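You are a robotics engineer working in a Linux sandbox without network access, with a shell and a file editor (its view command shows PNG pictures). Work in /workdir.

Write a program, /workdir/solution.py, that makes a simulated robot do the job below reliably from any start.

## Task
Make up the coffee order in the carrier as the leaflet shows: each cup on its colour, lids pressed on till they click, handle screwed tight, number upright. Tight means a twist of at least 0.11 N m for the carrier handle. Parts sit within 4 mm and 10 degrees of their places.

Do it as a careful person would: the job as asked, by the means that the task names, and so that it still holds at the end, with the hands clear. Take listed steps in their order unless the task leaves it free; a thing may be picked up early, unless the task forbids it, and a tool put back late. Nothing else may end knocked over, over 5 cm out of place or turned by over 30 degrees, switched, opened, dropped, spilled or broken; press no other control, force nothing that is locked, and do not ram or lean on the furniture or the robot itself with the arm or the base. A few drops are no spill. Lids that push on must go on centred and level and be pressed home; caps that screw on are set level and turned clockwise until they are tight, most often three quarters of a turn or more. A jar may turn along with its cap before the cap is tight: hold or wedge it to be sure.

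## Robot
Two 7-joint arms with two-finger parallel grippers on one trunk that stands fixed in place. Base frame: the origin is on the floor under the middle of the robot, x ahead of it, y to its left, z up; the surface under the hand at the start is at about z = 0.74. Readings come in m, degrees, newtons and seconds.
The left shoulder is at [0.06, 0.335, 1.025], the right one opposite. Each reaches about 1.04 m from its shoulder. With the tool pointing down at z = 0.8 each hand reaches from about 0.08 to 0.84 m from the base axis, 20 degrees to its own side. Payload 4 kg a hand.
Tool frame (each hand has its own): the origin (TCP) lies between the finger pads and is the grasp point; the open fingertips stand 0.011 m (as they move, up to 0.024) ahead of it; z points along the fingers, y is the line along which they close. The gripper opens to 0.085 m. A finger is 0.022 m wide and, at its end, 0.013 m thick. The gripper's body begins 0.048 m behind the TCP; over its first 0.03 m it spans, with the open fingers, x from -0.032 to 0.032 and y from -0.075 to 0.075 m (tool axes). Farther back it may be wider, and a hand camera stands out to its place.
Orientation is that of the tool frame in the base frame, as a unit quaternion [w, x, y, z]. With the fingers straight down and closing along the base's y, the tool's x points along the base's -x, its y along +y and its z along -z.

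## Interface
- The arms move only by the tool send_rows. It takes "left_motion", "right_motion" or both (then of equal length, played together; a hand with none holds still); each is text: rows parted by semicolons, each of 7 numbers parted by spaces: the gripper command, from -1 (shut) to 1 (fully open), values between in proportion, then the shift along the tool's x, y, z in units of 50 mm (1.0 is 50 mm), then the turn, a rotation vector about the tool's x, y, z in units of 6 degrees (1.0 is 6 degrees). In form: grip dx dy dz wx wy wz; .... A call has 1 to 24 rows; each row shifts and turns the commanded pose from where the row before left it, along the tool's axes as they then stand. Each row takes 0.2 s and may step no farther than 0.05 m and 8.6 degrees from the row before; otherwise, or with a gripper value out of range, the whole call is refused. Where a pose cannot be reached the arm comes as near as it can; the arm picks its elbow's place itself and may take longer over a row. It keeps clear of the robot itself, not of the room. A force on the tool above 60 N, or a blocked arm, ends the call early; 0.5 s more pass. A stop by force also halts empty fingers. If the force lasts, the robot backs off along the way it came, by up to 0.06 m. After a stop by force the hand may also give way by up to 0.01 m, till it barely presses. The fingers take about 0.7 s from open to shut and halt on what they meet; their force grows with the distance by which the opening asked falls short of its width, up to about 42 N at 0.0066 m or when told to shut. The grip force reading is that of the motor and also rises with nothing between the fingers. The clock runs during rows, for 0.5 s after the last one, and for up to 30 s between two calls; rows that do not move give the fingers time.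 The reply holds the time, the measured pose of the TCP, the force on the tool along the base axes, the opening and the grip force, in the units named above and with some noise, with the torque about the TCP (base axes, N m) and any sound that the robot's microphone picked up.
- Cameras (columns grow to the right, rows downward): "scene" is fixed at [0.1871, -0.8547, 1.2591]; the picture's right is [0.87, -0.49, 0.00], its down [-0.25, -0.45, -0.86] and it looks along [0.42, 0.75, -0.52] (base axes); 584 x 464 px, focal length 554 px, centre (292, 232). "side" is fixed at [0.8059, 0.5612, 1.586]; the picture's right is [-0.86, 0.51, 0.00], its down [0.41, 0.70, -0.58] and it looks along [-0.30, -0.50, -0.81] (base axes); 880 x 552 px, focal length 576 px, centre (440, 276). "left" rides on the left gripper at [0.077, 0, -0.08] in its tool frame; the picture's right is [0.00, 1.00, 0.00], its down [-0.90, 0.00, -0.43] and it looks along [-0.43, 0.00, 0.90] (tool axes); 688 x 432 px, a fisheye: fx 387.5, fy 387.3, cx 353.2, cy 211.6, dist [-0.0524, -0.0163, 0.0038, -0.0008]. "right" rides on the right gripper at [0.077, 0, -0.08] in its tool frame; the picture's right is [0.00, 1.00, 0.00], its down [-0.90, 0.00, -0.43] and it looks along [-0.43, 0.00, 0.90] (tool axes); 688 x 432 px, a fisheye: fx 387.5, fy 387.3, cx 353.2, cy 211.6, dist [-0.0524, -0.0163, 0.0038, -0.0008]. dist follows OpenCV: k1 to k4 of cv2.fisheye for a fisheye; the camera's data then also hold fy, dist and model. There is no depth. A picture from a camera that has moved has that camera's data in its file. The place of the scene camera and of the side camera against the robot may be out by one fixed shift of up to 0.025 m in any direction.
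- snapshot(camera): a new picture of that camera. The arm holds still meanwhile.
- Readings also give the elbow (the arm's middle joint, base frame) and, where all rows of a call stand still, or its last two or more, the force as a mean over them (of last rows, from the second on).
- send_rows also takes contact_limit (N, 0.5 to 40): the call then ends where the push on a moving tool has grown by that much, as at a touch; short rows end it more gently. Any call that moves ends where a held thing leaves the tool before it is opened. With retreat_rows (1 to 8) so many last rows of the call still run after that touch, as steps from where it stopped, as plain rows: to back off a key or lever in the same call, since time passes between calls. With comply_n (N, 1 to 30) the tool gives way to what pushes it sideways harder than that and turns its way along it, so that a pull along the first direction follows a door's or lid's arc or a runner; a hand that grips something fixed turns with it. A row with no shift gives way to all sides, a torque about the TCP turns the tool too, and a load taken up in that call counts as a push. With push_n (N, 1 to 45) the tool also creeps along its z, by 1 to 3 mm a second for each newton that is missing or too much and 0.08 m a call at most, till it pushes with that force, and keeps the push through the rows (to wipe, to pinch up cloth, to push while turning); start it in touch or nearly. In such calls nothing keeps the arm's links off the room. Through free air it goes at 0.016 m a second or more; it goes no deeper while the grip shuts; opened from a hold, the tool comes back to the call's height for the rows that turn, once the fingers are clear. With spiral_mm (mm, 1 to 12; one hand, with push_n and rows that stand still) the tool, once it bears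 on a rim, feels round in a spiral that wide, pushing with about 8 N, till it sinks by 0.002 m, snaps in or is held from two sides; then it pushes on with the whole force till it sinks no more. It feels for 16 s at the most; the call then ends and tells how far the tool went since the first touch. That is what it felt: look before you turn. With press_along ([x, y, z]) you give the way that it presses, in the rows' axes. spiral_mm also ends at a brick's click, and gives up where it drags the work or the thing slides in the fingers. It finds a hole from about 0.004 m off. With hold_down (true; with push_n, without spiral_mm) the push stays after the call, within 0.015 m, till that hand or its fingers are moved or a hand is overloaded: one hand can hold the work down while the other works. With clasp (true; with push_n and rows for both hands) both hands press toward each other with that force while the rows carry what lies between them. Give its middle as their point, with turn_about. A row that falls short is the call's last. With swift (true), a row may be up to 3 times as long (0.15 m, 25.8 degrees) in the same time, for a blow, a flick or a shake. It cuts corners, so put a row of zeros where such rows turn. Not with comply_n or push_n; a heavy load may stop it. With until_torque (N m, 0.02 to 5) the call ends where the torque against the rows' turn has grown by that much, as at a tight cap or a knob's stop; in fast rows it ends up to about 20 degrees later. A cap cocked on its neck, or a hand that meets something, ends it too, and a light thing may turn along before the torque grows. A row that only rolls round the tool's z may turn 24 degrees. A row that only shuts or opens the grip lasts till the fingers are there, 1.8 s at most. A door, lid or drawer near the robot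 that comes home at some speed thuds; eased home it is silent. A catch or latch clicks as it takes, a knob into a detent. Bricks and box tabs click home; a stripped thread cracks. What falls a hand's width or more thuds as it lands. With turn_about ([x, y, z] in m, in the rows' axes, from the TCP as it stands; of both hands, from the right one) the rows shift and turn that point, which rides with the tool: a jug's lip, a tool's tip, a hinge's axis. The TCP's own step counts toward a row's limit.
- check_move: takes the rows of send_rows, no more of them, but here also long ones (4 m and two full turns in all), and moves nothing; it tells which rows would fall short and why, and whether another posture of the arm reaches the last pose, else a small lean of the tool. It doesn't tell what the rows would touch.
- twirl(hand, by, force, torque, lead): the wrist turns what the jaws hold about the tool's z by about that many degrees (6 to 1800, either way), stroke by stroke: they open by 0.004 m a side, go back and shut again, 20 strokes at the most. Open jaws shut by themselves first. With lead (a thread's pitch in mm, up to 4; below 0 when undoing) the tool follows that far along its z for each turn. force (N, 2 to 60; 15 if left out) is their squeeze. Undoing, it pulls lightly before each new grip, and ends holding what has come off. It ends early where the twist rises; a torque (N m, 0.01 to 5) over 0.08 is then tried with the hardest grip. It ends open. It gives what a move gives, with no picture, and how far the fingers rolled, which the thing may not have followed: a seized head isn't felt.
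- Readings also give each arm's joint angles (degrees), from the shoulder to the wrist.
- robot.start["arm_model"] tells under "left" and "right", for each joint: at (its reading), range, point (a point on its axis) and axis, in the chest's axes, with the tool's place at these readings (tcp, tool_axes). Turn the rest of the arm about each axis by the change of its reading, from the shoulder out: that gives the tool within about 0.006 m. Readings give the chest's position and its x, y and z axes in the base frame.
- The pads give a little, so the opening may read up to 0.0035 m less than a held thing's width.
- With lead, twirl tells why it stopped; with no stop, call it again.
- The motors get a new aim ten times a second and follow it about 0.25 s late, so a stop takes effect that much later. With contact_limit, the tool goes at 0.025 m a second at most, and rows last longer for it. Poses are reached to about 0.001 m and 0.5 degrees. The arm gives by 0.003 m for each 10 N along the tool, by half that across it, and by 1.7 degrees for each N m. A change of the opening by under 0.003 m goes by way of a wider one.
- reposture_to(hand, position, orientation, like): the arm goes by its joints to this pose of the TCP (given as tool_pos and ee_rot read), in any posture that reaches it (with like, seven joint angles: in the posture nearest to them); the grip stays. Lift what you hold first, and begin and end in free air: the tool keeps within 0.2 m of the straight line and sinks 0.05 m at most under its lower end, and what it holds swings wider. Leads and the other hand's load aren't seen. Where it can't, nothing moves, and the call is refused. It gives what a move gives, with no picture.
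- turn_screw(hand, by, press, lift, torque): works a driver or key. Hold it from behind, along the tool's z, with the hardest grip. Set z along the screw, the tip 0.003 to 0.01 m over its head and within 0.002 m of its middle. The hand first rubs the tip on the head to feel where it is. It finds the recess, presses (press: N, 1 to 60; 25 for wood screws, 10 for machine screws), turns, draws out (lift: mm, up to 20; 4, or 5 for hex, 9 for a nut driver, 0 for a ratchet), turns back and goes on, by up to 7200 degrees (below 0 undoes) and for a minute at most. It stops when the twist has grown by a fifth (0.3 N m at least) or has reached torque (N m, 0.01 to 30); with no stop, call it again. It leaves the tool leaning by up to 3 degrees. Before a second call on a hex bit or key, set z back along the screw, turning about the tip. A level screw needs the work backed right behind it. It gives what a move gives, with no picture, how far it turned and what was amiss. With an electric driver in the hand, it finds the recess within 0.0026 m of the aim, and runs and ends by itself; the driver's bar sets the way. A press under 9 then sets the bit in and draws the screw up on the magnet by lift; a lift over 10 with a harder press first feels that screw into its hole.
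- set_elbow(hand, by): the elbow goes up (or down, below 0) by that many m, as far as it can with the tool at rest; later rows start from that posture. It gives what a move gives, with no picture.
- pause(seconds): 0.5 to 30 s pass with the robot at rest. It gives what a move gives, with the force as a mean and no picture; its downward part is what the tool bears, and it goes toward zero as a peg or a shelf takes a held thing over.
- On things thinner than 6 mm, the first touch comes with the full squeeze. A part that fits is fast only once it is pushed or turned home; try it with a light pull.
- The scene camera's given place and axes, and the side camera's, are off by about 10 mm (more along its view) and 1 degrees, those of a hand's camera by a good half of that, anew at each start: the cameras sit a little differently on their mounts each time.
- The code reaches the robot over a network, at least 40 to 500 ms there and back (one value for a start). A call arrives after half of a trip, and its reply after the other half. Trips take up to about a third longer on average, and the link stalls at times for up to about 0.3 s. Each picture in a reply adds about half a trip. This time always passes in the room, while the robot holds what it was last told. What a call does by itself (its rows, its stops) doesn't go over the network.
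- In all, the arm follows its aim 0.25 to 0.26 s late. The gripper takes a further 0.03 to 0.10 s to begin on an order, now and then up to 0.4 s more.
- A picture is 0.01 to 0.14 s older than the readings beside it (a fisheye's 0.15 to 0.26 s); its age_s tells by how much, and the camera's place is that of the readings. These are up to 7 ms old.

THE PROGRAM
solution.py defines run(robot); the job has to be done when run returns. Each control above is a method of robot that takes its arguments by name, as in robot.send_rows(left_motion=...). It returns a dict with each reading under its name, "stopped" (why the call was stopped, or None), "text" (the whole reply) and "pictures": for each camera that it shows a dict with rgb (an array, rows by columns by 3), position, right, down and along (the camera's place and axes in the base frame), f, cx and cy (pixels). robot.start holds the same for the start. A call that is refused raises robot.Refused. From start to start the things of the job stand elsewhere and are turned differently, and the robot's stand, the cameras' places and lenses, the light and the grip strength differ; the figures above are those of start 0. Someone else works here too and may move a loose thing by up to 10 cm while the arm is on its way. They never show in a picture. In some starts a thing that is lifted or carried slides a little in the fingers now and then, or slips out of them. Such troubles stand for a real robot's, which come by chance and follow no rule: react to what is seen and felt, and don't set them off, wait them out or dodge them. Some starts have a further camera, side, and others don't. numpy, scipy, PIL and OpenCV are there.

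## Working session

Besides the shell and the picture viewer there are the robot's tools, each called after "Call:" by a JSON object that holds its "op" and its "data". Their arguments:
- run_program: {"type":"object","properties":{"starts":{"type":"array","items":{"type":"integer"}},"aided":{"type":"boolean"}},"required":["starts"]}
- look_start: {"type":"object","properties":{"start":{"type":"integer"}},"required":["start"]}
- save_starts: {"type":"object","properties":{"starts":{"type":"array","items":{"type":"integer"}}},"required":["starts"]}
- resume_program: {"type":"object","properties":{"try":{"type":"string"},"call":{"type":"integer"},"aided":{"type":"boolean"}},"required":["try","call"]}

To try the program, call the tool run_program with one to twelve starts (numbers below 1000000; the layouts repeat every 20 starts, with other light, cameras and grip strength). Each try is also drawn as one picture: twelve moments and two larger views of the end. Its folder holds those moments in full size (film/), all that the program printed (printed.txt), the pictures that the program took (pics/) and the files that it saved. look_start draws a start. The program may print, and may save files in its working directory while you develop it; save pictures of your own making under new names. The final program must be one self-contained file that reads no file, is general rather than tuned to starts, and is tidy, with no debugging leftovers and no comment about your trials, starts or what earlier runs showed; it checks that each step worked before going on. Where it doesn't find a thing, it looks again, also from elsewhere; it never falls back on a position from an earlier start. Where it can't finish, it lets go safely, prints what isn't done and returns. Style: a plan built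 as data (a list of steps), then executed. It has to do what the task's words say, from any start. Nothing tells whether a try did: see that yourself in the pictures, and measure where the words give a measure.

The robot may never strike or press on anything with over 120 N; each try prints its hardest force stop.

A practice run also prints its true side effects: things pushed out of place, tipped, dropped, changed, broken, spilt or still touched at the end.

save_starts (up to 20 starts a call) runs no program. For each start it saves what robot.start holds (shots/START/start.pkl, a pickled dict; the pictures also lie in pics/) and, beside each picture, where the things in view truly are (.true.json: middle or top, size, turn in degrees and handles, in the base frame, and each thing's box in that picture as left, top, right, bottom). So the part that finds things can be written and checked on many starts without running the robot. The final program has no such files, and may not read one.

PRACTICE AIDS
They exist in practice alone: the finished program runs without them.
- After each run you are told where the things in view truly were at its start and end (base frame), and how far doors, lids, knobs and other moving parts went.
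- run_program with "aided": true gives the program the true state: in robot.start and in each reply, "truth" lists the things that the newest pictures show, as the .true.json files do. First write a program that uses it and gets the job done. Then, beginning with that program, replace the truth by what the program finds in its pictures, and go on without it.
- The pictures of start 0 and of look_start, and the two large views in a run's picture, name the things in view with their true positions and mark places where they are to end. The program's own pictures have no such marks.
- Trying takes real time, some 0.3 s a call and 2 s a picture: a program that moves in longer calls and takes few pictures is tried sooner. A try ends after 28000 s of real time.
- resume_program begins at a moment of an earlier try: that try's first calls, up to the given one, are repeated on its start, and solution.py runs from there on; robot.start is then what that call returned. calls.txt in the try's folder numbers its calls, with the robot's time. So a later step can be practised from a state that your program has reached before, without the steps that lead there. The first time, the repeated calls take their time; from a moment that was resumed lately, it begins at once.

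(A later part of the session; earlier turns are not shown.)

```bash
cd /workdir; wc -l src/*.py; cat src/a_head.py src/b_things.py
```

```text
  109 src/a_head.py
  160 src/b_things.py
  333 src/c_see.py
  201 src/d_arm.py
   78 src/e_grip.py
  137 src/f_scene.py
 1018 total
"""Make up the coffee order in the carrier, in the order of the leaflet.

The hand cameras survey the table and are calibrated on the carrier's coloured rings. Each part
is then looked at, gripped, looked at again in the fingers, lowered by touch and checked.
Lengths are in metres and angles in degrees. A pose is a 4 x 4 matrix in the base frame, and a
thing's origin is the middle of its foot.
"""
from dataclasses import dataclass, replace
from functools import cached_property
from itertools import islice, permutations
from typing import NamedTuple

import cv2
import numpy as np
from scipy.spatial import ConvexHull
from scipy.spatial.transform import Rotation


class Trouble(Exception):
    """A step did not go as it should."""


# ---------------------------------------------------------------- poses

def frame(position=(0, 0, 0), turn=(0, 0, 0)):
    """The pose with this position and rotation vector."""
    pose = np.eye(4)
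    pose[:3, :3] = Rotation.from_rotvec(turn, degrees=True).as_matrix()
    pose[:3, 3] = position
    return pose


def upright(x, y, z, yaw=0.0):
    return frame((x, y, z), (0, 0, yaw))


def inverse(pose):
    return np.linalg.inv(pose)


def apply(pose, points):
    """Points, given in the axes of one or many poses, in the base frame."""
    turned = np.asarray(points, float) @ np.swapaxes(pose[..., :3, :3], -1, -2)
    return turned + (pose[..., None, :3, 3] if pose.ndim > 2 else pose[:3, 3])


def shifted(pose, by):
    moved = pose.copy()
    moved[..., :3, 3] += by
    return moved


def at_height(pose, z):
    moved = pose.copy()
    moved[..., 2, 3] = z
    return moved


def turn_between(a, b):
    """The rotation vector that takes pose a to pose b, in the axes of a."""
    return Rotation.from_matrix(a[:3, :3].T @ b[:3, :3]).as_rotvec(degrees=True)


def gap(a, b):
    return float(np.linalg.norm(a[:3, 3] - b[:3, 3]))


def wrap(angle):
    return (angle + 180.0) % 360.0 - 180.0


def unit(vectors):
    return vectors / (np.linalg.norm(vectors, axis=-1, keepdims=True) + 1e-12)


def yaw_of(pose):
    return float(np.degrees(np.arctan2(pose[1, 0], pose[0, 0])))


def tilt_of(pose):
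    return float(np.degrees(np.arccos(np.clip(pose[2, 2], -1, 1))))


def tool_pose(position, heading, pitch=0.0):
    """Fingers down, the camera's side towards the heading, the tips pitched towards that side."""
    heading, pitch = np.broadcast_arrays(np.radians(heading), np.radians(pitch))
    ch, sh, cp, sp = np.cos(heading), np.sin(heading), np.cos(pitch), np.sin(pitch)
    pose = np.zeros(heading.shape + (4, 4))
    pose[..., :3, 0] = np.stack([ch * cp, sh * cp, sp], -1)
    pose[..., :3, 1] = np.stack([sh, -ch, 0 * ch], -1)
    pose[..., :3, 2] = np.stack([ch * sp, sh * sp, -cp], -1)
    pose[..., :3, 3] = position
    pose[..., 3, 3] = 1
    return pose


def heading_of(pose):
    return np.degrees(np.arctan2(pose[..., 0, 1], -pose[..., 1, 1]))


def pitch_of(pose):
    return np.degrees(np.arctan2(pose[..., 2, 0], -pose[..., 2, 2]))


def levelled(pose):
    """The nearest tool pose whose fingers close along a level line."""
    return tool_pose(pose[..., :3, 3], heading_of(pose), pitch_of(pose))


# ---------------------------------------------------------------- the things and the hand

def circle(radius, z, x=0.0, y=0.0, count=48):
    angle = np.linspace(0, 2 * np.pi, count, endpoint=False)
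    return np.stack([x + radius * np.cos(angle), y + radius * np.sin(angle), z + 0 * angle], -1)


def cone(r0, r1, z0, z1, x=0.0, y=0.0):
    return np.vstack([circle(r0, z0, x, y), circle(r1, z1, x, y)])


def block(xs, ys, zs, spacing=1.0):
    """Points on the faces of a box with these ranges."""
    ticks = [np.linspace(lo, hi, int(np.ceil(abs(hi - lo) / spacing)) + 1) for lo, hi in (xs, ys, zs)]
    grid = np.stack(np.meshgrid(*ticks, indexing="ij"), -1)
    outside = np.ones(grid.shape[:3], bool)
    outside[1:-1, 1:-1, 1:-1] = False
    return grid[outside]


def brick(length, depth, z0, z1, x=0.0, y=0.0):
    return block((x - length / 2, x + length / 2), (y - depth / 2, y + depth / 2), (z0, z1))


TABLE_Z = 0.74
WELLS = {"red": (-0.074, 0.044), "green": (0.074, 0.044), "blue": (-0.074, -0.044), "yellow": (0.074, -0.044)}
RING_RADIUS, RING_Z, FLOOR_Z = 0.0302, 0.029, 0.005
MILK_WELL_Y, SLOT_Y, BISCUIT_SLOT_X = 0.058, -0.101, 0.074
PIN_TOP, THREAD_START, THREAD_END, LID_SEAT = 0.027, 0.017, 0.011, 0.057
CADDY_SLOTS = (("tag", -0.042), ("biscuit", 0.030), ("biscuit", 0.095))
CADDY_FLOOR = 0.014

# Each kind of thing as a list of convex pieces.
SHAPES = {
    "cup": [cone(0.022, 0.0298, 0, 0.06), cone(0.031, 0.031, 0.0605, 0.0615)],
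    "lid": [cone(0.0335, 0.0335, 0, 0.0053), cone(0.0255, 0.0255, 0.0053, 0.016)],
    "milk": [cone(0.0135, 0.0163, 0, 0.025), cone(0.018, 0.018, 0.0253, 0.026)],
    "handle": [cone(0.0112, 0.0112, 0, 0.0195), cone(0.0065, 0.0065, 0.0195, 0.0985),
               np.vstack([cone(0.019, 0.019, 0.0985, 0.1116), circle(0.0162, 0.115)])],
    "biscuit": [np.vstack([brick(0.0274, 0.0078, 0.001, 0.059), brick(0.0254, 0.0098, 0.001, 0.059),
                           brick(0.0254, 0.0078, 0, 0.06)])],
    "tag": [brick(0.0496, 0.003, 0, 0.06)],
    "carrier": [brick(0.236, 0.206, 0, FLOOR_Z, y=-0.015), cone(0.0045, 0.0045, 0, PIN_TOP),
                brick(0.058, 0.0114, 0, 0.025, y=SLOT_Y)]
    + [cone(0.032, 0.032, 0, RING_Z, x, y) for x, y in WELLS.values()]
    + [cone(0.0195, 0.0195, 0, 0.017, y=s * MILK_WELL_Y) for s in (-1, 1)]
    + [brick(0.037, 0.0186, 0, 0.027, s * BISCUIT_SLOT_X, SLOT_Y) for s in (-1, 1)],
    "caddy": [brick(0.26, 0.06, 0, CADDY_FLOOR), cone(0.005, 0.005, 0, 0.03, x=-0.105)]
    + [brick(0.058 if kind == "tag" else 0.037, 0.0114 if kind == "tag" else 0.0186, 0, 0.033, x)
       for kind, x in CADDY_SLOTS],
    "leaflet": [np.vstack([brick(0.42, 0.193, 0, 0.002, y=0.0965), brick(0.42, 0.004, 0.262, 0.265, y=0.169)])],
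}
FACES = {kind: [np.unique(ConvexHull(piece[::3] if len(piece) > 48 else piece).equations.round(6), axis=0)
                for piece in pieces] for kind, pieces in SHAPES.items()}
BOUNDS = {kind: ((points.min(0) + points.max(0)) / 2, np.linalg.norm(np.ptp(points, axis=0)) / 2)
          for kind, points in ((kind, np.vstack(pieces)) for kind, pieces in SHAPES.items())}

# What shows of each kind in a picture: the outlines of these pieces, and these lines on it.
OUTLINES = dict(SHAPES, carrier=SHAPES["carrier"][:1], caddy=SHAPES["caddy"][:1])
LINES = {
    "carrier": [circle(RING_RADIUS + s * 0.0018, RING_Z, x, y) for x, y in WELLS.values() for s in (-1, 1)],
    "cup": [circle(0.0287, 0.062)],
    "milk": [circle(radius, 0.026) for radius in (0.0135, 0.0152, 0.018)],
    "handle": [circle(0.0162, 0.115)],
    "tag": [brick(0.0496, 0.003, 0.06, 0.06)],
}
ROUND = ("cup", "lid", "milk", "handle")


@dataclass(eq=False)
class Thing:
    kind: str
    pose: np.ndarray
    colour: str = ""
    base: "Thing" = None    # the carrier or the caddy, if it stands in one
    placed: bool = False

    @property
    def name(self):
        return f"{self.colour} {self.kind}".strip()

    @property
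    def middle(self):
        return apply(self.pose, BOUNDS[self.kind][0])

    def pieces(self):
        return [apply(self.pose, piece) for piece in SHAPES[self.kind]]


FULL_OPENING = 0.085
CAMERA_PLACE, CAMERA_PITCH = np.array([0.077, 0.0, -0.08]), 25.5


def tip_depth(opening):
    """How far the fingertips stand ahead of the TCP."""
    return float(np.sqrt(0.0575 ** 2 - (opening / 2 - 0.0057) ** 2)) - 0.033


def hand_pieces(opening, spacing=1.0):
    """The hand as convex pieces in the tool frame; the first two are the fingers."""
    tip, y = tip_depth(opening), opening / 2
    one_side = [
        block((-0.011, 0.011), (y, y + 0.013), (tip - 0.042, tip), spacing / 2),
        block((-0.014, 0.014), (y, y + 0.031), (tip - 0.058, tip - 0.040), spacing),
        np.vstack([block((-0.0195, 0.0195), (at - 0.008, at + 0.008), (z, z), spacing) for at, z in
                   np.linspace((y + 0.008, tip - 0.042), (0.016, -0.078), 5)]),
        block((-0.014, 0.014), (0.056, 0.075), (-0.092, -0.033), spacing)]
    return [piece * (1, side, 1) for piece in one_side for side in (1, -1)] + [
        block((-0.022, 0.022), (-0.06, 0.06), (-0.1, -0.048), spacing),
        block((-0.038, 0.038), (-0.038, 0.038), (-0.2, -0.1), spacing * 1.5),
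        block((-0.057, -0.034), (-0.018, 0.018), (-0.128, -0.083), spacing),
        block((0.036, 0.098), (-0.017, 0.017), (-0.125, -0.081), spacing),
        block((0.03, 0.082), (-0.048, 0.048), (-0.17, -0.135), spacing * 1.5),
        block((-0.048, 0.048), (-0.048, 0.048), (-0.36, -0.2), spacing * 3)]


class Relief:
    """The height of everything that stands on the table, for judging clearances."""
    CELL, CORNER, SIZE = 0.002, np.array([0.0, -0.9]), (900, 640)
    MARGINS = (0.002, 0.004, 0.008, 0.012, 0.018, 0.026)

    def __init__(self, things, table_z):
        self.table_z = table_z
        self.heights = np.zeros(self.SIZE, np.float32)
        self.grown = {0: self.heights}
        for thing in things:
            for piece, faces in zip(thing.pieces(), FACES[thing.kind]):
                outline = (piece[:, :2] - self.CORNER) / self.CELL
                covered = cv2.fillConvexPoly(np.zeros(self.SIZE, np.uint8), cv2.convexHull(np.int32(outline * 16)), 1, shift=4)
                cells = cv2.findNonZero(covered)
                if cells is None:
                    continue
                columns, rows = cells[:, 0].T
                roof = faces @ inverse(thing.pose)
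                roof = roof[roof[:, 2] > 0.2]
                below = (cells[:, 0] * self.CELL + self.CORNER) @ roof[:, :2].T + roof[:, 3] - 0.001 * (1 - roof[:, 2])
                self.heights[rows, columns] = np.maximum(self.heights[rows, columns], (-below / roof[:, 2]).min(1))

    def under(self, points, margin=0):
        """The greatest height within the margin around each point."""
        if margin not in self.grown:
            across = 2 * round(margin / self.CELL) + 1
            disc = cv2.getStructuringElement(cv2.MORPH_ELLIPSE, (across, across))
            self.grown[margin] = cv2.dilate(self.heights, disc)
        cell = ((points[..., :2] - self.CORNER) / self.CELL + 0.5).astype(np.int32)
        return self.grown[margin][cell[..., 1].clip(0, self.SIZE[0] - 1), cell[..., 0].clip(0, self.SIZE[1] - 1)]

    def room(self, poses, opening):
        """For each tool pose, the margin by which the hand can come straight down to it."""
        pieces = hand_pieces(opening, 0.012)
        points = apply(poses, np.vstack(pieces))
        headroom = np.where(np.arange(points.shape[1]) < 2 * len(pieces[0]), 0.0, 0.6)
        room = np.full(len(poses), -1.0)
        free = np.flatnonzero((points[..., 2] > self.table_z + 0.001 + 0.015 * headroom).all(1))
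        for margin in self.MARGINS:
            free = free[(points[free, :, 2] > self.under(points[free], margin) + margin * headroom).all(1)]
            room[free] = margin
        return room
```

```bash
cd /workdir; cat src/c_see.py
```

```text
# ---------------------------------------------------------------- pictures

CONTRAST = np.float32([[0.33, 1.0, 0.6], [0.33, -1.0, 0.6], [0.33, 0.0, -1.2]])     # brightness and two hues
FAINT_EDGE = 2.0
SHADE = np.float32([[0, 1, 0], [1, -1, -1], [0, 0, 1]])     # logs of green, red by green and blue by green
TABLE_TINT = (0.04, -0.2)
TABLE, WHITE, BLACK, BROWN, COFFEE, ORANGE, RED, GREEN, BLUE, YELLOW = (1 << i for i in range(10))
COLOURS = {"red": RED, "green": GREEN, "blue": BLUE, "yellow": YELLOW}

# Each paint against the table: its lightness and the range of that, its tint and the range of that.
PAINTS = (
    (TABLE, -0.03, 0.2, (0.0, 0.0), 0.03), (WHITE, -0.05, 0.35, (-0.04, 0.14), 0.05), (WHITE, 0.05, 0.2, (-0.15, 0.3), 0.08),
    (BLACK, -1.2, 0.3, (-0.06, 0.19), 0.07), (BROWN, -0.5, 0.3, (0.18, -0.11), 0.06), (COFFEE, -1.5, 0.35, (0.2, -0.05), 0.12),
    (ORANGE, -0.5, 0.4, (0.43, -0.42), 0.13), (RED, -1.1, 0.5, (0.78, 0.04), 0.16), (GREEN, -0.75, 0.4, (-0.44, -0.18), 0.14),
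    (BLUE, -0.95, 0.45, (-0.34, 0.55), 0.12), (YELLOW, -0.4, 0.4, (0.16, -0.75), 0.17))


def sample(image, pixels):
    """The image between its pixels; zero outside it."""
    flat = np.float32(pixels).reshape(-1, 2)
    padded = np.resize(flat, (len(flat) // 512 + 1, 512, 2))
    values = cv2.remap(image, padded, None, cv2.INTER_LINEAR).reshape(-1, *image.shape[2:])
    return values[:len(flat)].reshape(pixels.shape[:-1] + image.shape[2:])


class View:
    """A picture of a hand camera, with what is needed to look things up in it."""

    def __init__(self, picture, arm, arms):
        self.arm = arm
        self.rgb = np.float32(picture["rgb"])
        axes = np.transpose([picture["right"], picture["down"], picture["along"]])
        self.stated = frame(picture["position"], Rotation.from_matrix(axes).as_rotvec(degrees=True))
        self.focus, self.centre = np.array([picture["f"], picture["fy"]]), np.array([picture["cx"], picture["cy"]])
        self.distortion = [*picture["dist"][::-1], 1.0]
        self.clear = self.free_of_hands(arms)
        contrast = cv2.GaussianBlur(self.rgb, (0, 0), 0.9) @ CONTRAST
        self.slope = np.dstack(np.gradient(contrast, axis=(1, 0)))
        dx, dy = self.slope[..., :3], self.slope[..., 3:]
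        self.grain = np.dstack([(dx * dx - dy * dy).sum(-1), 2 * (dx * dy).sum(-1)]) \
            / ((self.slope ** 2).sum(-1, keepdims=True) + FAINT_EDGE ** 2 * 4)

    @property
    def pose(self):
        return self.stated @ self.arm.mount

    @property
    def eye(self):
        return self.pose[:3, 3]

    def pixels(self, points):
        pose = self.pose
        local = (points - pose[:3, 3]) @ pose[:3, :3]
        radius = np.hypot(local[..., 0], local[..., 1]) + 1e-9
        angle = np.minimum(np.arctan2(radius, local[..., 2]), 1.4)
        return self.centre + self.focus * local[..., :2] * (angle * np.polyval(self.distortion, angle ** 2) / radius)[..., None]

    @cached_property
    def paints(self):
        """For each pixel, the flag of its paint; none where a hand is in the way."""
        shade = np.log(cv2.GaussianBlur(self.rgb, (0, 0), 1.0) + 4) @ SHADE
        bright = shade[(self.clear > 0) & (shade[..., 0] > 4.4)][::7]
        beige = bright[(np.abs(bright[:, 1:] - TABLE_TINT) < (0.1, 0.09)).all(1)]
        if len(beige) < 50:
            return np.zeros(self.clear.shape, np.uint16)
        shade -= np.median(beige, 0)
        distances = [((shade[..., 0] - light) / light_range) ** 2 + ((shade[..., 1:] - tint) ** 2).sum(-1) / tint_range ** 2
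                     + 2 * np.log(light_range * tint_range ** 2) for _, light, light_range, tint, tint_range in PAINTS]
        return np.uint16([paint for paint, *_ in PAINTS])[np.argmin(distances, 0)] * (self.clear > 0)

    def paint_at(self, points):
        columns, rows = np.moveaxis(np.int32(self.pixels(points) + 0.5), -1, 0)
        return self.paints[rows.clip(0, self.paints.shape[0] - 1), columns.clip(0, self.paints.shape[1] - 1)]

    def free_of_hands(self, arms):
        clear = np.zeros(self.rgb.shape[:2], np.uint8)
        cv2.circle(clear, np.int32(self.centre).tolist(), int(0.95 * self.focus[0]), 1, -1)
        for arm in arms:
            for piece in hand_pieces(arm.width, 0.008):
                points = apply(arm.pose, piece)
                points = points[unit(points - self.eye) @ self.pose[:3, 2] > 0.35]
                if len(points) > 2 and np.linalg.norm(points - self.eye, axis=1).min() > 0.05:
                    cv2.fillConvexPoly(clear, cv2.convexHull(np.int32(self.pixels(points))), 0)
        across = 9 if self.arm.calibrated else 41
        disc = cv2.getStructuringElement(cv2.MORPH_ELLIPSE, (across, across))
        return np.float32(cv2.erode(clear, disc) & np.pad(np.ones(np.subtract(clear.shape, 8), np.uint8), 4))


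def entry(eye, points, thing, margin):
    """The share of the way to each point at which the sight line enters the grown thing; inf if it misses."""
    shares = np.full(len(points), np.inf)
    local = apply(inverse(thing.pose), np.vstack([eye, points]))
    middle, radius = BOUNDS[thing.kind]
    if (np.linalg.norm(np.cross(unit(local[1:] - local[0]), middle - local[0]), axis=1) < radius + margin).any():
        for faces in FACES[thing.kind]:
            outside = local @ faces[:, :3].T + faces[:, 3] - margin
            closing = outside[:1] - outside[1:]
            share = outside[:1] / np.where(closing == 0, 1e-12, closing)
            enters, leaves = np.where(closing >= 0, share, 0).max(1), np.where(closing < 0, share, np.inf).min(1)
            shares = np.where(enters < leaves, np.minimum(shares, enters), shares)
    return shares


def hidden(eye, points, things):
    """Whether any of the things stands in front of each point."""
    near = 1 - 0.006 / np.linalg.norm(points - eye, axis=1)
    return np.any([near < 0] + [entry(eye, points, thing, 0.002) < near for thing in things], 0)


# ---------------------------------------------------------------- fitting things to their edges

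class Edges(NamedTuple):
    """Points on the edges of things that a view shows."""
    view: View
    points: np.ndarray      # in the base frame, before the things are moved
    normals: np.ndarray     # across each edge in the picture
    found: np.ndarray = None


def contour(piece, eye, spacing):
    """Evenly spaced points round a convex piece as it is seen from the eye, and their tangents."""
    towards = unit(piece.mean(0) - eye)
    flat = (piece - eye) / ((piece - eye) @ towards).clip(0.01)[:, None] @ np.linalg.svd(towards[None])[2][1:].T
    loop = piece[cv2.convexHull(np.float32(flat), returnPoints=False)[:, 0]]
    sides = np.roll(loop, -1, 0) - loop
    ends = np.cumsum(np.linalg.norm(sides, axis=1))
    along = np.arange(0, ends[-1], spacing)
    i = np.searchsorted(ends, along)
    return loop[i] + sides[i] - unit(sides[i]) * (ends[i] - along)[:, None], unit(sides[i])


def edges_of(group, motion, view, others):
    """The edges that the view would show of the group after this motion."""
    eye, kept = apply(inverse(motion), view.eye), []
    for thing in group:
        spacing = 5 * np.linalg.norm(eye - thing.middle) / view.focus[0]
        for pieces, reach in ((OUTLINES[thing.kind], np.inf), (LINES.get(thing.kind), 1.0)):
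            if pieces:
                points, tangents = map(np.vstack, zip(*(contour(apply(thing.pose, piece), eye, spacing) for piece in pieces)))
                shown = sample(view.clear, view.pixels(apply(motion, points))) > 0.5
                shown[shown] = entry(eye, points[shown], thing, -0.0003) >= reach
                shown[shown] = ~hidden(eye, points[shown], [other for other in group if other is not thing])
                shown[shown] = ~hidden(view.eye, apply(motion, points[shown]), others)
                kept.append((points[shown], tangents[shown]))
    points, tangents = map(np.vstack, zip(*kept))
    ahead = view.pixels(apply(motion, points + 1e-4 * tangents)) - view.pixels(apply(motion, points))
    return Edges(view, points, unit(ahead)[:, ::-1] * (1, -1))


def traced(edges, motion, within):
    """The edges with the nearest step in colour across each, where there is one within so many pixels."""
    offsets = np.arange(-within - 0.25, within + 0.26, 0.25)
    pixels, normals = edges.view.pixels(apply(motion, edges.points)), edges.normals[:, None]
    across = pixels[:, None] + offsets[:, None] * normals
    slope = sum(sample(edges.view.slope, across + aside * normals[..., ::-1] * (1, -1)) for aside in (-1.5, 0, 1.5)) / 3
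    steep = np.linalg.norm(slope[..., :3] * normals[..., :1] + slope[..., 3:] * normals[..., 1:], axis=-1)
    along = np.linalg.norm(slope[..., :3] * normals[..., 1:] - slope[..., 3:] * normals[..., :1], axis=-1)
    inner = steep[:, 1:-1]
    peaks = (inner > steep[:, :-2]) & (inner >= steep[:, 2:]) & (inner > np.maximum(FAINT_EDGE, 1.6 * along[:, 1:-1]))
    best = (peaks * np.sqrt(inner) * np.exp(-(offsets[1:-1] / within) ** 2)).argmax(1)
    kept = peaks.any(1)
    return Edges(edges.view, edges.points[kept], edges.normals[kept], across[np.arange(len(best)), best + 1][kept])


def misses(matched, motion):
    """By how many pixels each traced edge lies off the moved things."""
    return np.concatenate([((view.pixels(apply(motion, points)) - found) * normals).sum(1)
                           for view, points, normals, found in matched])


def adjusted(errors, values, scale=0.6):
    """Parameters, each in units of its own uncertainty, that make the pixel errors small."""
    for _ in range(6):
        now = errors(values)
        slopes = np.array([errors(values + step) - now for step in np.eye(len(values)) / 1000]) * 1000
        weighted = slopes / (1 + (now / scale) ** 2) / 4
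        values = values - np.linalg.solve(weighted @ slopes.T + np.eye(len(values)), weighted @ now + values)
    return values


class Fit(NamedTuple):
    support: float      # the share of the edges that the pictures bear out
    motion: np.ndarray

    def move(self, group):
        for thing in group:
            thing.pose = self.motion @ thing.pose


def fit(group, views, others, freedom, axes=None, tries=3):
    """The motion that lays the group on its edges. It may shift and turn by about the freedom, in these axes."""
    axes = frame(group[0].middle) if axes is None else axes
    basis = np.diag(freedom)[np.flatnonzero(freedom)]
    others = [other for other in others if other not in group]
    chance = np.random.default_rng(0)

    def motion(values):
        return axes @ frame(*np.split(values @ basis, 2)) @ inverse(axes)

    def seen(values):
        return [edges for edges in (edges_of(group, motion(values), view, others) for view in views) if len(edges.points)]

    def scattered(values, spread, count):
        """Values round these, in the order of how well they lay the edges along the grain of the pictures."""
        trials = np.vstack([0 * values, spread * chance.normal(size=(count, len(basis)))])
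        scores = -0.004 * ((values + trials) ** 2).sum(1)
        every, nudged = seen(values), np.array([motion(values + step) for step in np.eye(len(basis) + 1)[:, 1:] / 100])
        for view, points, normals, _ in every:
            points, normals = (array[::1 + len(array) // 120] for array in (points, normals))
            pixels = view.pixels(apply(nudged, points))
            moves = (pixels[1:] - pixels[0]) * 100
            blur = np.clip(0.12 * spread * np.abs((moves * normals).sum(-1)).mean(1).sum(), 0.5, 3)
            grain = sample(cv2.GaussianBlur(view.grain, (0, 0), blur), pixels[0] + np.tensordot(trials, moves, 1))
            wanted = np.stack([normals[:, 0] ** 2 - normals[:, 1] ** 2, 2 * normals.prod(1)], 1)
            scores += (grain * wanted).sum((1, 2)) / max(len(points), 30) / len(every)
        return values + trials[np.argsort(-scores)]

    def refined(values):
        for spread in (0.35, 0.12):
            values = scattered(values, spread, 300)[0]
        for within in (3.0, 2.0):
            every = seen(values)
            if not every:
                return -1.0, Fit(0.0, np.eye(4))
            matched = [traced(edges, motion(values), within) for edges in every]
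            values = adjusted(lambda v: misses(matched, motion(v)), values)
        support = np.exp(-misses(matched, motion(values)) ** 2 / 3).sum() / (sum(len(edges.points) for edges in every) + 8)
        return support - 0.004 * values @ values, Fit(float(support), motion(values))

    starts = []
    for values in scattered(np.zeros(len(basis)), 1.0, 400 * len(basis))[:100]:
        if len(starts) < tries and all(np.linalg.norm(values - start) > 0.7 for start in starts):
            starts.append(values)
    return max(map(refined, starts), key=lambda result: result[0])[1]


def calibrate(arm, views, carrier, others):
    """Set the camera's place on its mount from views of the carrier; gives the carrier's fit."""
    motions = [fit([carrier], [view], others, (0.008, 0.008, 0.012, 0, 0, 2)).motion for view in views]
    axes, values = frame(carrier.middle), np.zeros(10)

    def adopt(values):
        arm.mount = frame((0.006, 0.006, 0.012) * values[:3], 0.7 * values[3:6])
        return axes @ upright(*(0.02, 0.02, 0.01, 5) * values[6:]) @ inverse(axes)

    for within, scale in ((3.0, 8.0), (3.0, 2.0), (2.0, 0.6), (2.0, 0.6)):
        every = [edges_of([carrier], motion, view, others) for view, motion in zip(views, motions)]
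        matched = [traced(edges, motion, within) for edges, motion in zip(every, motions)]
        values = adjusted(lambda v: misses(matched, adopt(v)), values, scale)
        motions = [adopt(values)] * len(views)
    return Fit(float((np.abs(misses(matched, motions[0])) < 1.2).sum() / sum(len(edges.points) for edges in every)), motions[0])


# ---------------------------------------------------------------- searching by paint

COATS = {"lid": BLACK, "milk": WHITE, "handle": WHITE, "tag": WHITE, "biscuit": ORANGE, "caddy": BROWN,
         "carrier": BROWN, "cup": WHITE | BLACK | COFFEE}


def pivot_of(thing):
    """The middle of the thing's bulkiest piece."""
    return max(thing.pieces(), key=lambda piece: ConvexHull(piece).volume).mean(0)


def signature(group):
    """Sets of points on top of the group and round it, each with the paints that it should show."""
    base, pivot, chance = group[0], pivot_of(group[0]), np.random.default_rng(0)
    if base.kind == "leaflet":
        foot, lean = np.linspace((-0.2, 0, 0), (0.2, 0, 0), 21), np.array([0, 0.63, 1])
        side = np.linspace(0.01 * lean, 0.08 * lean, 4)
        sets = [(np.vstack([0.02 * lean, foot + 0.008 * lean, side + foot[0], side + foot[-1]]), WHITE),
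                (foot - (0, 0.012, 0), ~WHITE), (side + (-0.23, -0.02, 0), ~WHITE), (side + (0.23, -0.02, 0), ~WHITE)]
        return [(apply(base.pose, points), paints) for points, paints in sets]
    above, reach = pivot + (0, 0, 50), 2 * BOUNDS[base.kind][1]
    plan = pivot + np.vstack([(0, 0), chance.uniform(-reach, reach, (6000, 2))]) @ np.eye(2, 3)
    tops = np.array([entry(above, plan, thing, -0.001) for thing in group])
    on = np.isfinite(tops.min(0))
    points = above + tops.min(0)[on, None] * (plan[on] - above)
    paints = np.array([COATS[thing.kind] for thing in group])[tops.argmin(0)[on]]
    if base.kind == "carrier":
        local = apply(inverse(base.pose), points)
        for colour, well in WELLS.items():
            off = np.where(paints == BROWN, np.linalg.norm(local[:, :2] - well, axis=1), 1)
            points[off < 0.013, 2] -= 0.016
            paints = np.where(off < 0.013, COLOURS[colour], np.where(off < 0.036, 0, paints))
    wide = entry(above, plan, base, 0.013)
    beside = np.isfinite(wide) & ~np.isfinite(entry(above, plan, base, 0.007))
    around = above + wide[beside, None] * (plan[beside] - above)
    around[:, 2] = np.median(points[:, 2]) if len(group) == 1 and base.kind in ROUND and tilt_of(base.pose) < 20 else pivot[2]
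    return [(points[paints == paint][:24], paint) for paint in dict.fromkeys(paints.tolist()) if paint] + [
        (around[:24], TABLE if COATS[base.kind] == BROWN else TABLE | BROWN)]


def showing(views, points, paints):
    """For each row of points, the share of them that show one of these paints."""
    seen = np.array([view.paint_at(points) for view in views])
    return ((seen & np.uint16(paints & 0xFFFF)) > 0).sum((0, -1)) / ((seen > 0).sum((0, -1)) + 0.3 * points.shape[-2])


def candidates(group, views, area, yaws):
    """Motions that bring the group to places in the area where the paints suggest it, best first."""
    sets = signature(group)
    pivot = sets[0][0][0] * (1, 1, 0)
    stride = max(0.005, BOUNDS[group[0].kind][1] / 20)
    places = np.stack(np.meshgrid(*(np.arange(*span, stride) for span in area), [0]), -1).reshape(-1, 3)
    places = places[showing(views, places[:, None] + sets[0][0][:1] - pivot, sets[0][1]) > 0.3]
    likeness = np.ones((len(yaws), len(places)))
    for row, yaw in zip(likeness, yaws):
        for points, paints in sets:
            alive = row > 0.03
            row[alive] *= showing(views, places[alive, None] + apply(upright(0, 0, 0, yaw), points - pivot), paints)
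    best = likeness.max(0)
    while best.max(initial=0) > 0.03:
        i = best.argmax()
        yield float(best[i]), upright(*places[i], yaws[likeness[:, i].argmax()]) @ frame(-pivot)
        best[np.linalg.norm(places - places[i], axis=1) < 0.018] = 0


def presence(thing, view, others):
    """The share of the thing's top that shows its paint; 1 if too little of it is in view to doubt it."""
    points, paints = signature([thing])[0]
    seen = view.paint_at(points)
    seen = seen[(seen > 0) & ~hidden(view.eye, points, [other for other in others if other is not thing])]
    return float(((seen & paints) > 0).mean()) if len(seen) > 0.8 * len(points) else 1.0


def colour_votes(cup, views):
    """How much of each colour the views show on the cup's wall."""
    wall = apply(cup.pose, np.vstack([circle(0.0222 + 0.13 * z, z, count=24) for z in (0.01, 0.02, 0.03, 0.04)]))
    seen = np.concatenate([view.paint_at(wall[entry(view.eye, wall, cup, 0.0) > 1]) for view in views])
    return [int((seen == paint).sum()) for paint in COLOURS.values()]
```

```bash
cd /workdir; cat src/d_arm.py src/e_grip.py
```

```text
# ---------------------------------------------------------------- the arms

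UPPER_ARM, FOREARM, WRIST_TO_TCP = 0.4208, 0.3145, 0.3095
ROW_SHIFT, ROW_TURN = 0.05, 6.0
HOVER = 0.17            # a hand this far over the table passes everything but the leaflet
SLIDE = 0.014           # room for a carried thing to slide down in the fingers


def between(start, goal, stride, swing):
    """Poses on the straight way to the goal, no more than the stride and the swing apart."""
    turn = turn_between(start, goal)
    count = int(np.ceil(max(gap(start, goal) / stride, np.linalg.norm(turn) / swing, 1)))
    return [shifted(start @ frame(turn=turn * share), (goal[:3, 3] - start[:3, 3]) * share)
            for share in np.arange(1, count + 1) / count]


class Link:
    """The robot and its newest readings."""

    def __init__(self, robot):
        self.robot = robot
        self.readings = dict(robot.start)

    def call(self, control, **arguments):
        try:
            reply = getattr(self.robot, control)(**arguments)
        except self.robot.Refused as refusal:
            raise Trouble(f"the robot refused a call: {refusal}")
        self.readings.update(reply)
        return reply


class Arm:
    def __init__(self, link, side):
        self.link, self.side = link, side
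        model = link.robot.start["arm_model"][side]
        self.shoulder = np.array(link.readings["chest position"]) + model["point"][1]
        self.roll_sign = -np.sign(np.dot(model["axis"][6], model["tool_axes"][2]))
        self.outward = 1 if side == "left" else -1
        self.opening = FULL_OPENING
        self.mount = np.eye(4)  # the camera's true pose in its stated one
        self.calibrated = False
        self.load = None        # the thing in the fingers
        self.hold = None        # its pose in the tool frame

    def reading(self, name):
        return self.link.readings[f"{self.side}_{name}"]

    @property
    def width(self):
        return self.reading("gripper_width")

    @property
    def pose(self):
        w, x, y, z = self.reading("ee_rot")
        return frame(self.reading("tool_pos"), Rotation.from_quat([x, y, z, w]).as_rotvec(degrees=True))

    @property
    def roll(self):
        return self.roll_sign * self.reading("joint angles")[6]

    def azimuth(self, poses):
        away = poses[..., :2, 3] - self.shoulder[:2]
        return np.degrees(np.arctan2(away[..., 1], away[..., 0]))

    def posture(self, poses):
        """For each tool pose, the degrees that the joints have to spare and the wrist's roll."""
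        ahead, across = poses[:, None, :3, 2], poses[:, None, :3, 1]
        span = poses[:, None, :3, 3] - WRIST_TO_TCP * ahead - self.shoulder
        length = np.linalg.norm(span, axis=-1, keepdims=True)
        bend = (length[..., 0] ** 2 - UPPER_ARM ** 2 - FOREARM ** 2) / (2 * UPPER_ARM * FOREARM)
        elbow_angle = np.degrees(np.arccos(bend.clip(-1, 1))) - 500 * (bend - 1).clip(0)
        along = unit(span)
        sideways = unit(np.cross(along, [0, 0, 1.0]))
        swivel = np.arange(-40, 41, 10)
        out = (np.cos(np.radians(swivel))[:, None] * np.cross(sideways, along)
               + np.sin(np.radians(swivel))[:, None] * sideways)
        foot = ((length ** 2 + UPPER_ARM ** 2 - FOREARM ** 2) / (2 * length)).clip(0, UPPER_ARM)
        forearm = unit(span - foot * along - np.sqrt(UPPER_ARM ** 2 - foot ** 2) * out)
        wrist_angle = np.degrees(np.arccos((forearm * ahead).sum(-1).clip(-1, 1)))
        hinge = unit(np.cross(forearm, ahead))
        roll = np.degrees(np.arctan2((np.cross(hinge, across) * ahead).sum(-1), -(hinge * across).sum(-1)))
        wrist_twist = np.degrees(np.arccos((hinge * np.cross(out, along)).sum(-1).clip(-1, 1)))
        spare = np.minimum.reduce(np.broadcast_arrays(
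            elbow_angle - 12, 140 - elbow_angle, wrist_angle - 12, 113 - wrist_angle,
            170 - np.abs(roll), 110 - wrist_twist)) - 0.25 * np.abs(swivel)
        best = np.arange(len(poses)), spare.argmax(1)
        return spare[best], roll[best]

    def winding(self, pose, roll):
        """The pose's heading, counted through so that the wrist need not pass its stop."""
        nearby = self.azimuth(pose) + roll
        return float(nearby + wrap(heading_of(pose) - nearby))

    def sweep(self, start, goal, first, last):
        """Close poses on the straight line between two poses whose windings are given."""
        count = int(np.ceil(max(gap(start, goal) / 0.015, abs(last - first) / 6,
                                abs(pitch_of(goal) - pitch_of(start)) / 6, 1))) + 1
        return tool_pose(np.linspace(start[:3, 3], goal[:3, 3], count), np.linspace(first, last, count),
                         np.linspace(pitch_of(start), pitch_of(goal), count))

    def routes(self, goal, relief, floor=0.0):
        """Ways to the goal that are clear and in reach, lowest first: up, across and down."""
        start = self.pose
        first = self.winding(start, self.roll)
        last = self.winding(goal, self.posture(goal[None])[1][0])
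        body = np.vstack(hand_pieces(self.opening, 0.02))
        sag = np.zeros(len(body))
        if self.load:
            load = apply(self.hold, np.vstack(SHAPES[self.load.kind]))
            body, sag = np.vstack([body, load]), np.append(sag, np.full(len(load), SLIDE))
        middle = (start[:3, 3] + goal[:3, 3]) / 2
        inward = unit((self.shoulder - middle) * (1, 1, 0))
        lowest = max(min(start[2, 3], goal[2, 3]), floor)
        for z in np.arange(lowest, max(lowest, relief.table_z + 0.36) + 0.01, 0.015):
            a, b = at_height(start, max(z, start[2, 3])), at_height(goal, max(z, goal[2, 3]))
            for detour in (None, 0.0, 0.1, 0.2, -0.1):
                if detour is None:
                    legs = [self.sweep(a, b, first, last)]
                else:
                    via = at_height(tool_pose(middle + detour * inward, (first + last) / 2), z)
                    legs = [self.sweep(a, via, first, (first + last) / 2), self.sweep(via, b, (first + last) / 2, last)]
                across = np.vstack(legs)
                off_end = np.minimum(*(np.linalg.norm(across[:, :2, 3] - end[:2, 3], axis=1)
                                       + np.abs(wrap(heading_of(across) - heading_of(end))) / 600 for end in (a, b)))
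                points = apply(across, body)
                top = np.where(off_end[:, None] < 0.02, relief.under(points, 0.002), relief.under(points, 0.018) + 0.012)
                if (points[..., 2] - sag > np.maximum(top, relief.table_z + 0.012)).all() \
                        and (self.posture(across[off_end > 0.02])[0] > -3).all():
                    yield [self.sweep(start, a, first, first)] + legs + [self.sweep(b, goal, last, last)]

    def row(self, shift=(0, 0, 0), turn=(0, 0, 0)):
        numbers = [2 * self.opening / FULL_OPENING - 1, *np.divide(shift, ROW_SHIFT), *np.divide(turn, ROW_TURN)]
        return " ".join(f"{number:.5f}" for number in numbers)

    def rows(self, poses):
        """The rows that take the tool from where it is through these poses."""
        chain = [self.pose]
        for pose in poses:
            chain += between(chain[-1], pose, 0.049, 8.4)
        return [self.row((inverse(a) @ b)[:3, 3], turn_between(a, b)) for a, b in zip(chain, chain[1:])]

    def send(self, rows, **options):
        """Play the rows; the reply is that of the last call, or of the one that was stopped."""
        for i in range(0, len(rows), 24):
            reply = self.link.call("send_rows", **{f"{self.side}_motion": "; ".join(rows[i:i + 24])}, **options)
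            if reply["stopped"]:
                break
        return reply

    def steps(self, legs, stride, ease):
        """The legs cut into row-sized steps, with short steps at both ends of each if eased."""
        poses = []
        for leg in legs:
            first = heading_of(leg[0])
            last = first + wrap(np.diff(heading_of(leg))).sum()
            size = max(gap(leg[0], leg[-1]) / stride, np.hypot(last - first, pitch_of(leg[-1]) - pitch_of(leg[0])) / 7.8)
            if size < 0.02:
                continue
            weights = np.ones(int(np.ceil(size)))
            if ease:
                weights = np.r_[0.4, np.ones(int(np.ceil(max(size - 0.8, 0)))), 0.4]
            share = np.cumsum(weights) / weights.sum()
            poses += list(tool_pose(leg[0, :3, 3] + share[:, None] * (leg[-1, :3, 3] - leg[0, :3, 3]),
                                    first + share * (last - first),
                                    pitch_of(leg[0]) + share * (pitch_of(leg[-1]) - pitch_of(leg[0]))))
        return poses

    def can_follow(self, poses):
        every = int(np.ceil(len(poses) / 22))
        chain = [self.pose, *poses[every - 1:-1:every], poses[-1]]
        rows = "; ".join(self.row((inverse(a) @ b)[:3, 3], turn_between(a, b)) for a, b in zip(chain, chain[1:]))
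        return "short" not in self.link.call("check_move", **{f"{self.side}_motion": rows})["text"]

    def travel(self, goal, relief, floor=0.0):
        """Go to the goal over and round whatever is in the way; whether there was a way."""
        for legs in islice(self.routes(goal, relief, floor), 8):
            poses = self.steps(legs, 0.036 if self.load else 0.046, bool(self.load)) or [goal]
            if self.can_follow(poses):
                stopped = self.send(self.rows(poses) + [self.row()] * 2)["stopped"]
                if stopped or gap(self.pose, goal) > 0.01 or np.linalg.norm(turn_between(self.pose, goal)) > 4:
                    raise Trouble(f"the {self.side} hand did not arrive: {stopped}")
                return True
        return False

    def straight(self, goal, stride=0.03, rest=0, **options):
        """A short straight move; gives the reply."""
        return self.send(self.rows(between(self.pose, goal, stride, 6)) + [self.row()] * rest, **options)

    def settle(self, goal, tolerance=0.0006):
        """Correct the small errors that a move leaves."""
        for _ in range(3):
            if np.linalg.norm(self.pose[:2, 3] - goal[:2, 3]) < tolerance and gap(self.pose, goal) < 2 * tolerance:
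                break
            self.straight(goal)

    def set_opening(self, opening):
        self.opening = float(np.clip(opening, 0, FULL_OPENING))
        return self.send([self.row()])


# ---------------------------------------------------------------- choosing a grip

class Grip(NamedTuple):
    width: float        # of the thing between the pads
    opening: float      # of the fingers round it
    squeeze: float      # by how much less than the width they are asked to open
    pinch: float        # height over the thing's foot at which the pads meet it
    overlap: float      # how far the fingertips may reach past that


GRIPS = {
    "handle": Grip(0.038, 0.058, 0.008, 0.107, 0.014),
    "milk": Grip(0.036, 0.048, 0.004, 0.0255, 0.011),
    "cup": Grip(0.060, 0.076, 0.004, 0.061, 0.023),
    "lid": Grip(0.052, 0.072, 0.006, 0.013, 0.0062),
    "biscuit": Grip(0.028, 0.042, 0.004, 0.048, 0.014),
    "tag": Grip(0.050, 0.063, 0.004, 0.048, 0.014),
}
SHAFT_GRIPS = [Grip(0.013, 0.048, 0.008, pinch, 0.016) for pinch in (0.075, 0.06, 0.048)]
PITCHES = (0, -8, 8, -14, 14, -20, 20, -27, 27, -35, 35)
RIGHTING_PITCHES = (-35, 35, -45, 45, -55, 55, -65, 65)
HEADINGS = np.arange(0, 360, 10.0)


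class Transfer(NamedTuple):
    """How one hand takes a thing from where it is to its seat."""
    score: float
    arm: Arm
    grip: Grip
    take: np.ndarray    # the tool's pose as it grips
    spin: np.ndarray    # the thing's pose in its seat


def grasp(grip, pitch):
    """The tool's pose in the axes of the thing that it grips."""
    pose = tool_pose((0, 0, grip.pinch), 90, pitch)
    past = (grip.overlap - 0.011 * abs(np.sin(np.radians(pitch)))) / np.cos(np.radians(pitch))
    return shifted(pose, pose[:3, 2] * (np.clip(past, 0.002, 0.009 if abs(pitch) > 35 else 1) - tip_depth(grip.width)))


def merit(arm, poses, room, table_z):
    """How good each pose is to work in and to come down to, -inf where it will not do; and the wrist's roll."""
    spare, roll = arm.posture(poses)
    spare = np.minimum(spare, arm.posture(at_height(poses, table_z + HOVER))[0])
    value = 2.2 * np.log(np.maximum(room, 1e-4) / 0.026) + np.minimum(spare, 18) / 6
    return np.where((room > 0) & (spare > 0), value, -np.inf), roll


def transfers(arms, thing, seat, relief):
    """The ways to take the thing to the seat's pose, best first."""
    tilt, found = tilt_of(thing.pose), []
    put_yaws = take_yaws = HEADINGS if thing.kind in ROUND else np.array([0.0, 180.0])
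    if thing.kind in ROUND and tilt > 4:
        take_yaws = np.degrees(np.arctan2(thing.pose[2, 1], thing.pose[2, 0])) + np.array([-90.0, 90.0])
    take_spins, put_spins = (np.array([upright(0, 0, 0, yaw) for yaw in yaws]) for yaws in (take_yaws, put_yaws))
    for grip in [GRIPS[thing.kind]] + (SHAFT_GRIPS if thing.kind == "handle" and tilt > 30 else []):
        for pitch in RIGHTING_PITCHES if tilt > 45 else PITCHES:
            takes, puts = thing.pose @ take_spins @ grasp(grip, pitch), seat @ put_spins @ grasp(grip, pitch)
            usable = (np.abs(takes[:, 2, 1]) < 0.25) & (np.abs(pitch_of(takes)) < 60)
            takes = levelled(takes)
            if tilt > 45:
                corner = takes[:, 2, 3] + tip_depth(grip.width) * takes[:, 2, 2] - 0.011 * np.abs(takes[:, 2, 0])
                takes[:, :3, 3] += takes[:, :3, 2] * (np.maximum(relief.table_z + 0.0012 - corner, 0) / takes[:, 2, 2])[:, None]
            take_room, put_room = np.where(usable, relief.room(takes, grip.opening), -1), relief.room(puts, grip.opening)
            for arm in arms:
                take_merit, take_roll = merit(arm, takes, take_room, relief.table_z)
                put_merit, put_roll = merit(arm, puts, put_room, relief.table_z)
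                score = (take_merit[:, None] + put_merit - (np.abs(pitch_of(takes))[:, None] + abs(pitch)) / 18
                         - np.abs(take_roll[:, None] - put_roll) / 150 - np.abs(take_roll - arm.roll)[:, None] / 250
                         + 3 * arm.outward * thing.pose[1, 3])
                if thing.kind not in ROUND and tilt < 45:
                    score -= 8 * (1 - np.eye(2))    # the side that faced the customer is to face outward
                i, j = np.unravel_index(score.argmax(), score.shape)
                if np.isfinite(score[i, j]):
                    found.append(Transfer(float(score[i, j]), arm, grip, takes[i], put_spins[j] @ inverse(take_spins[i])))
    return sorted(found, key=lambda transfer: -transfer.score)
```

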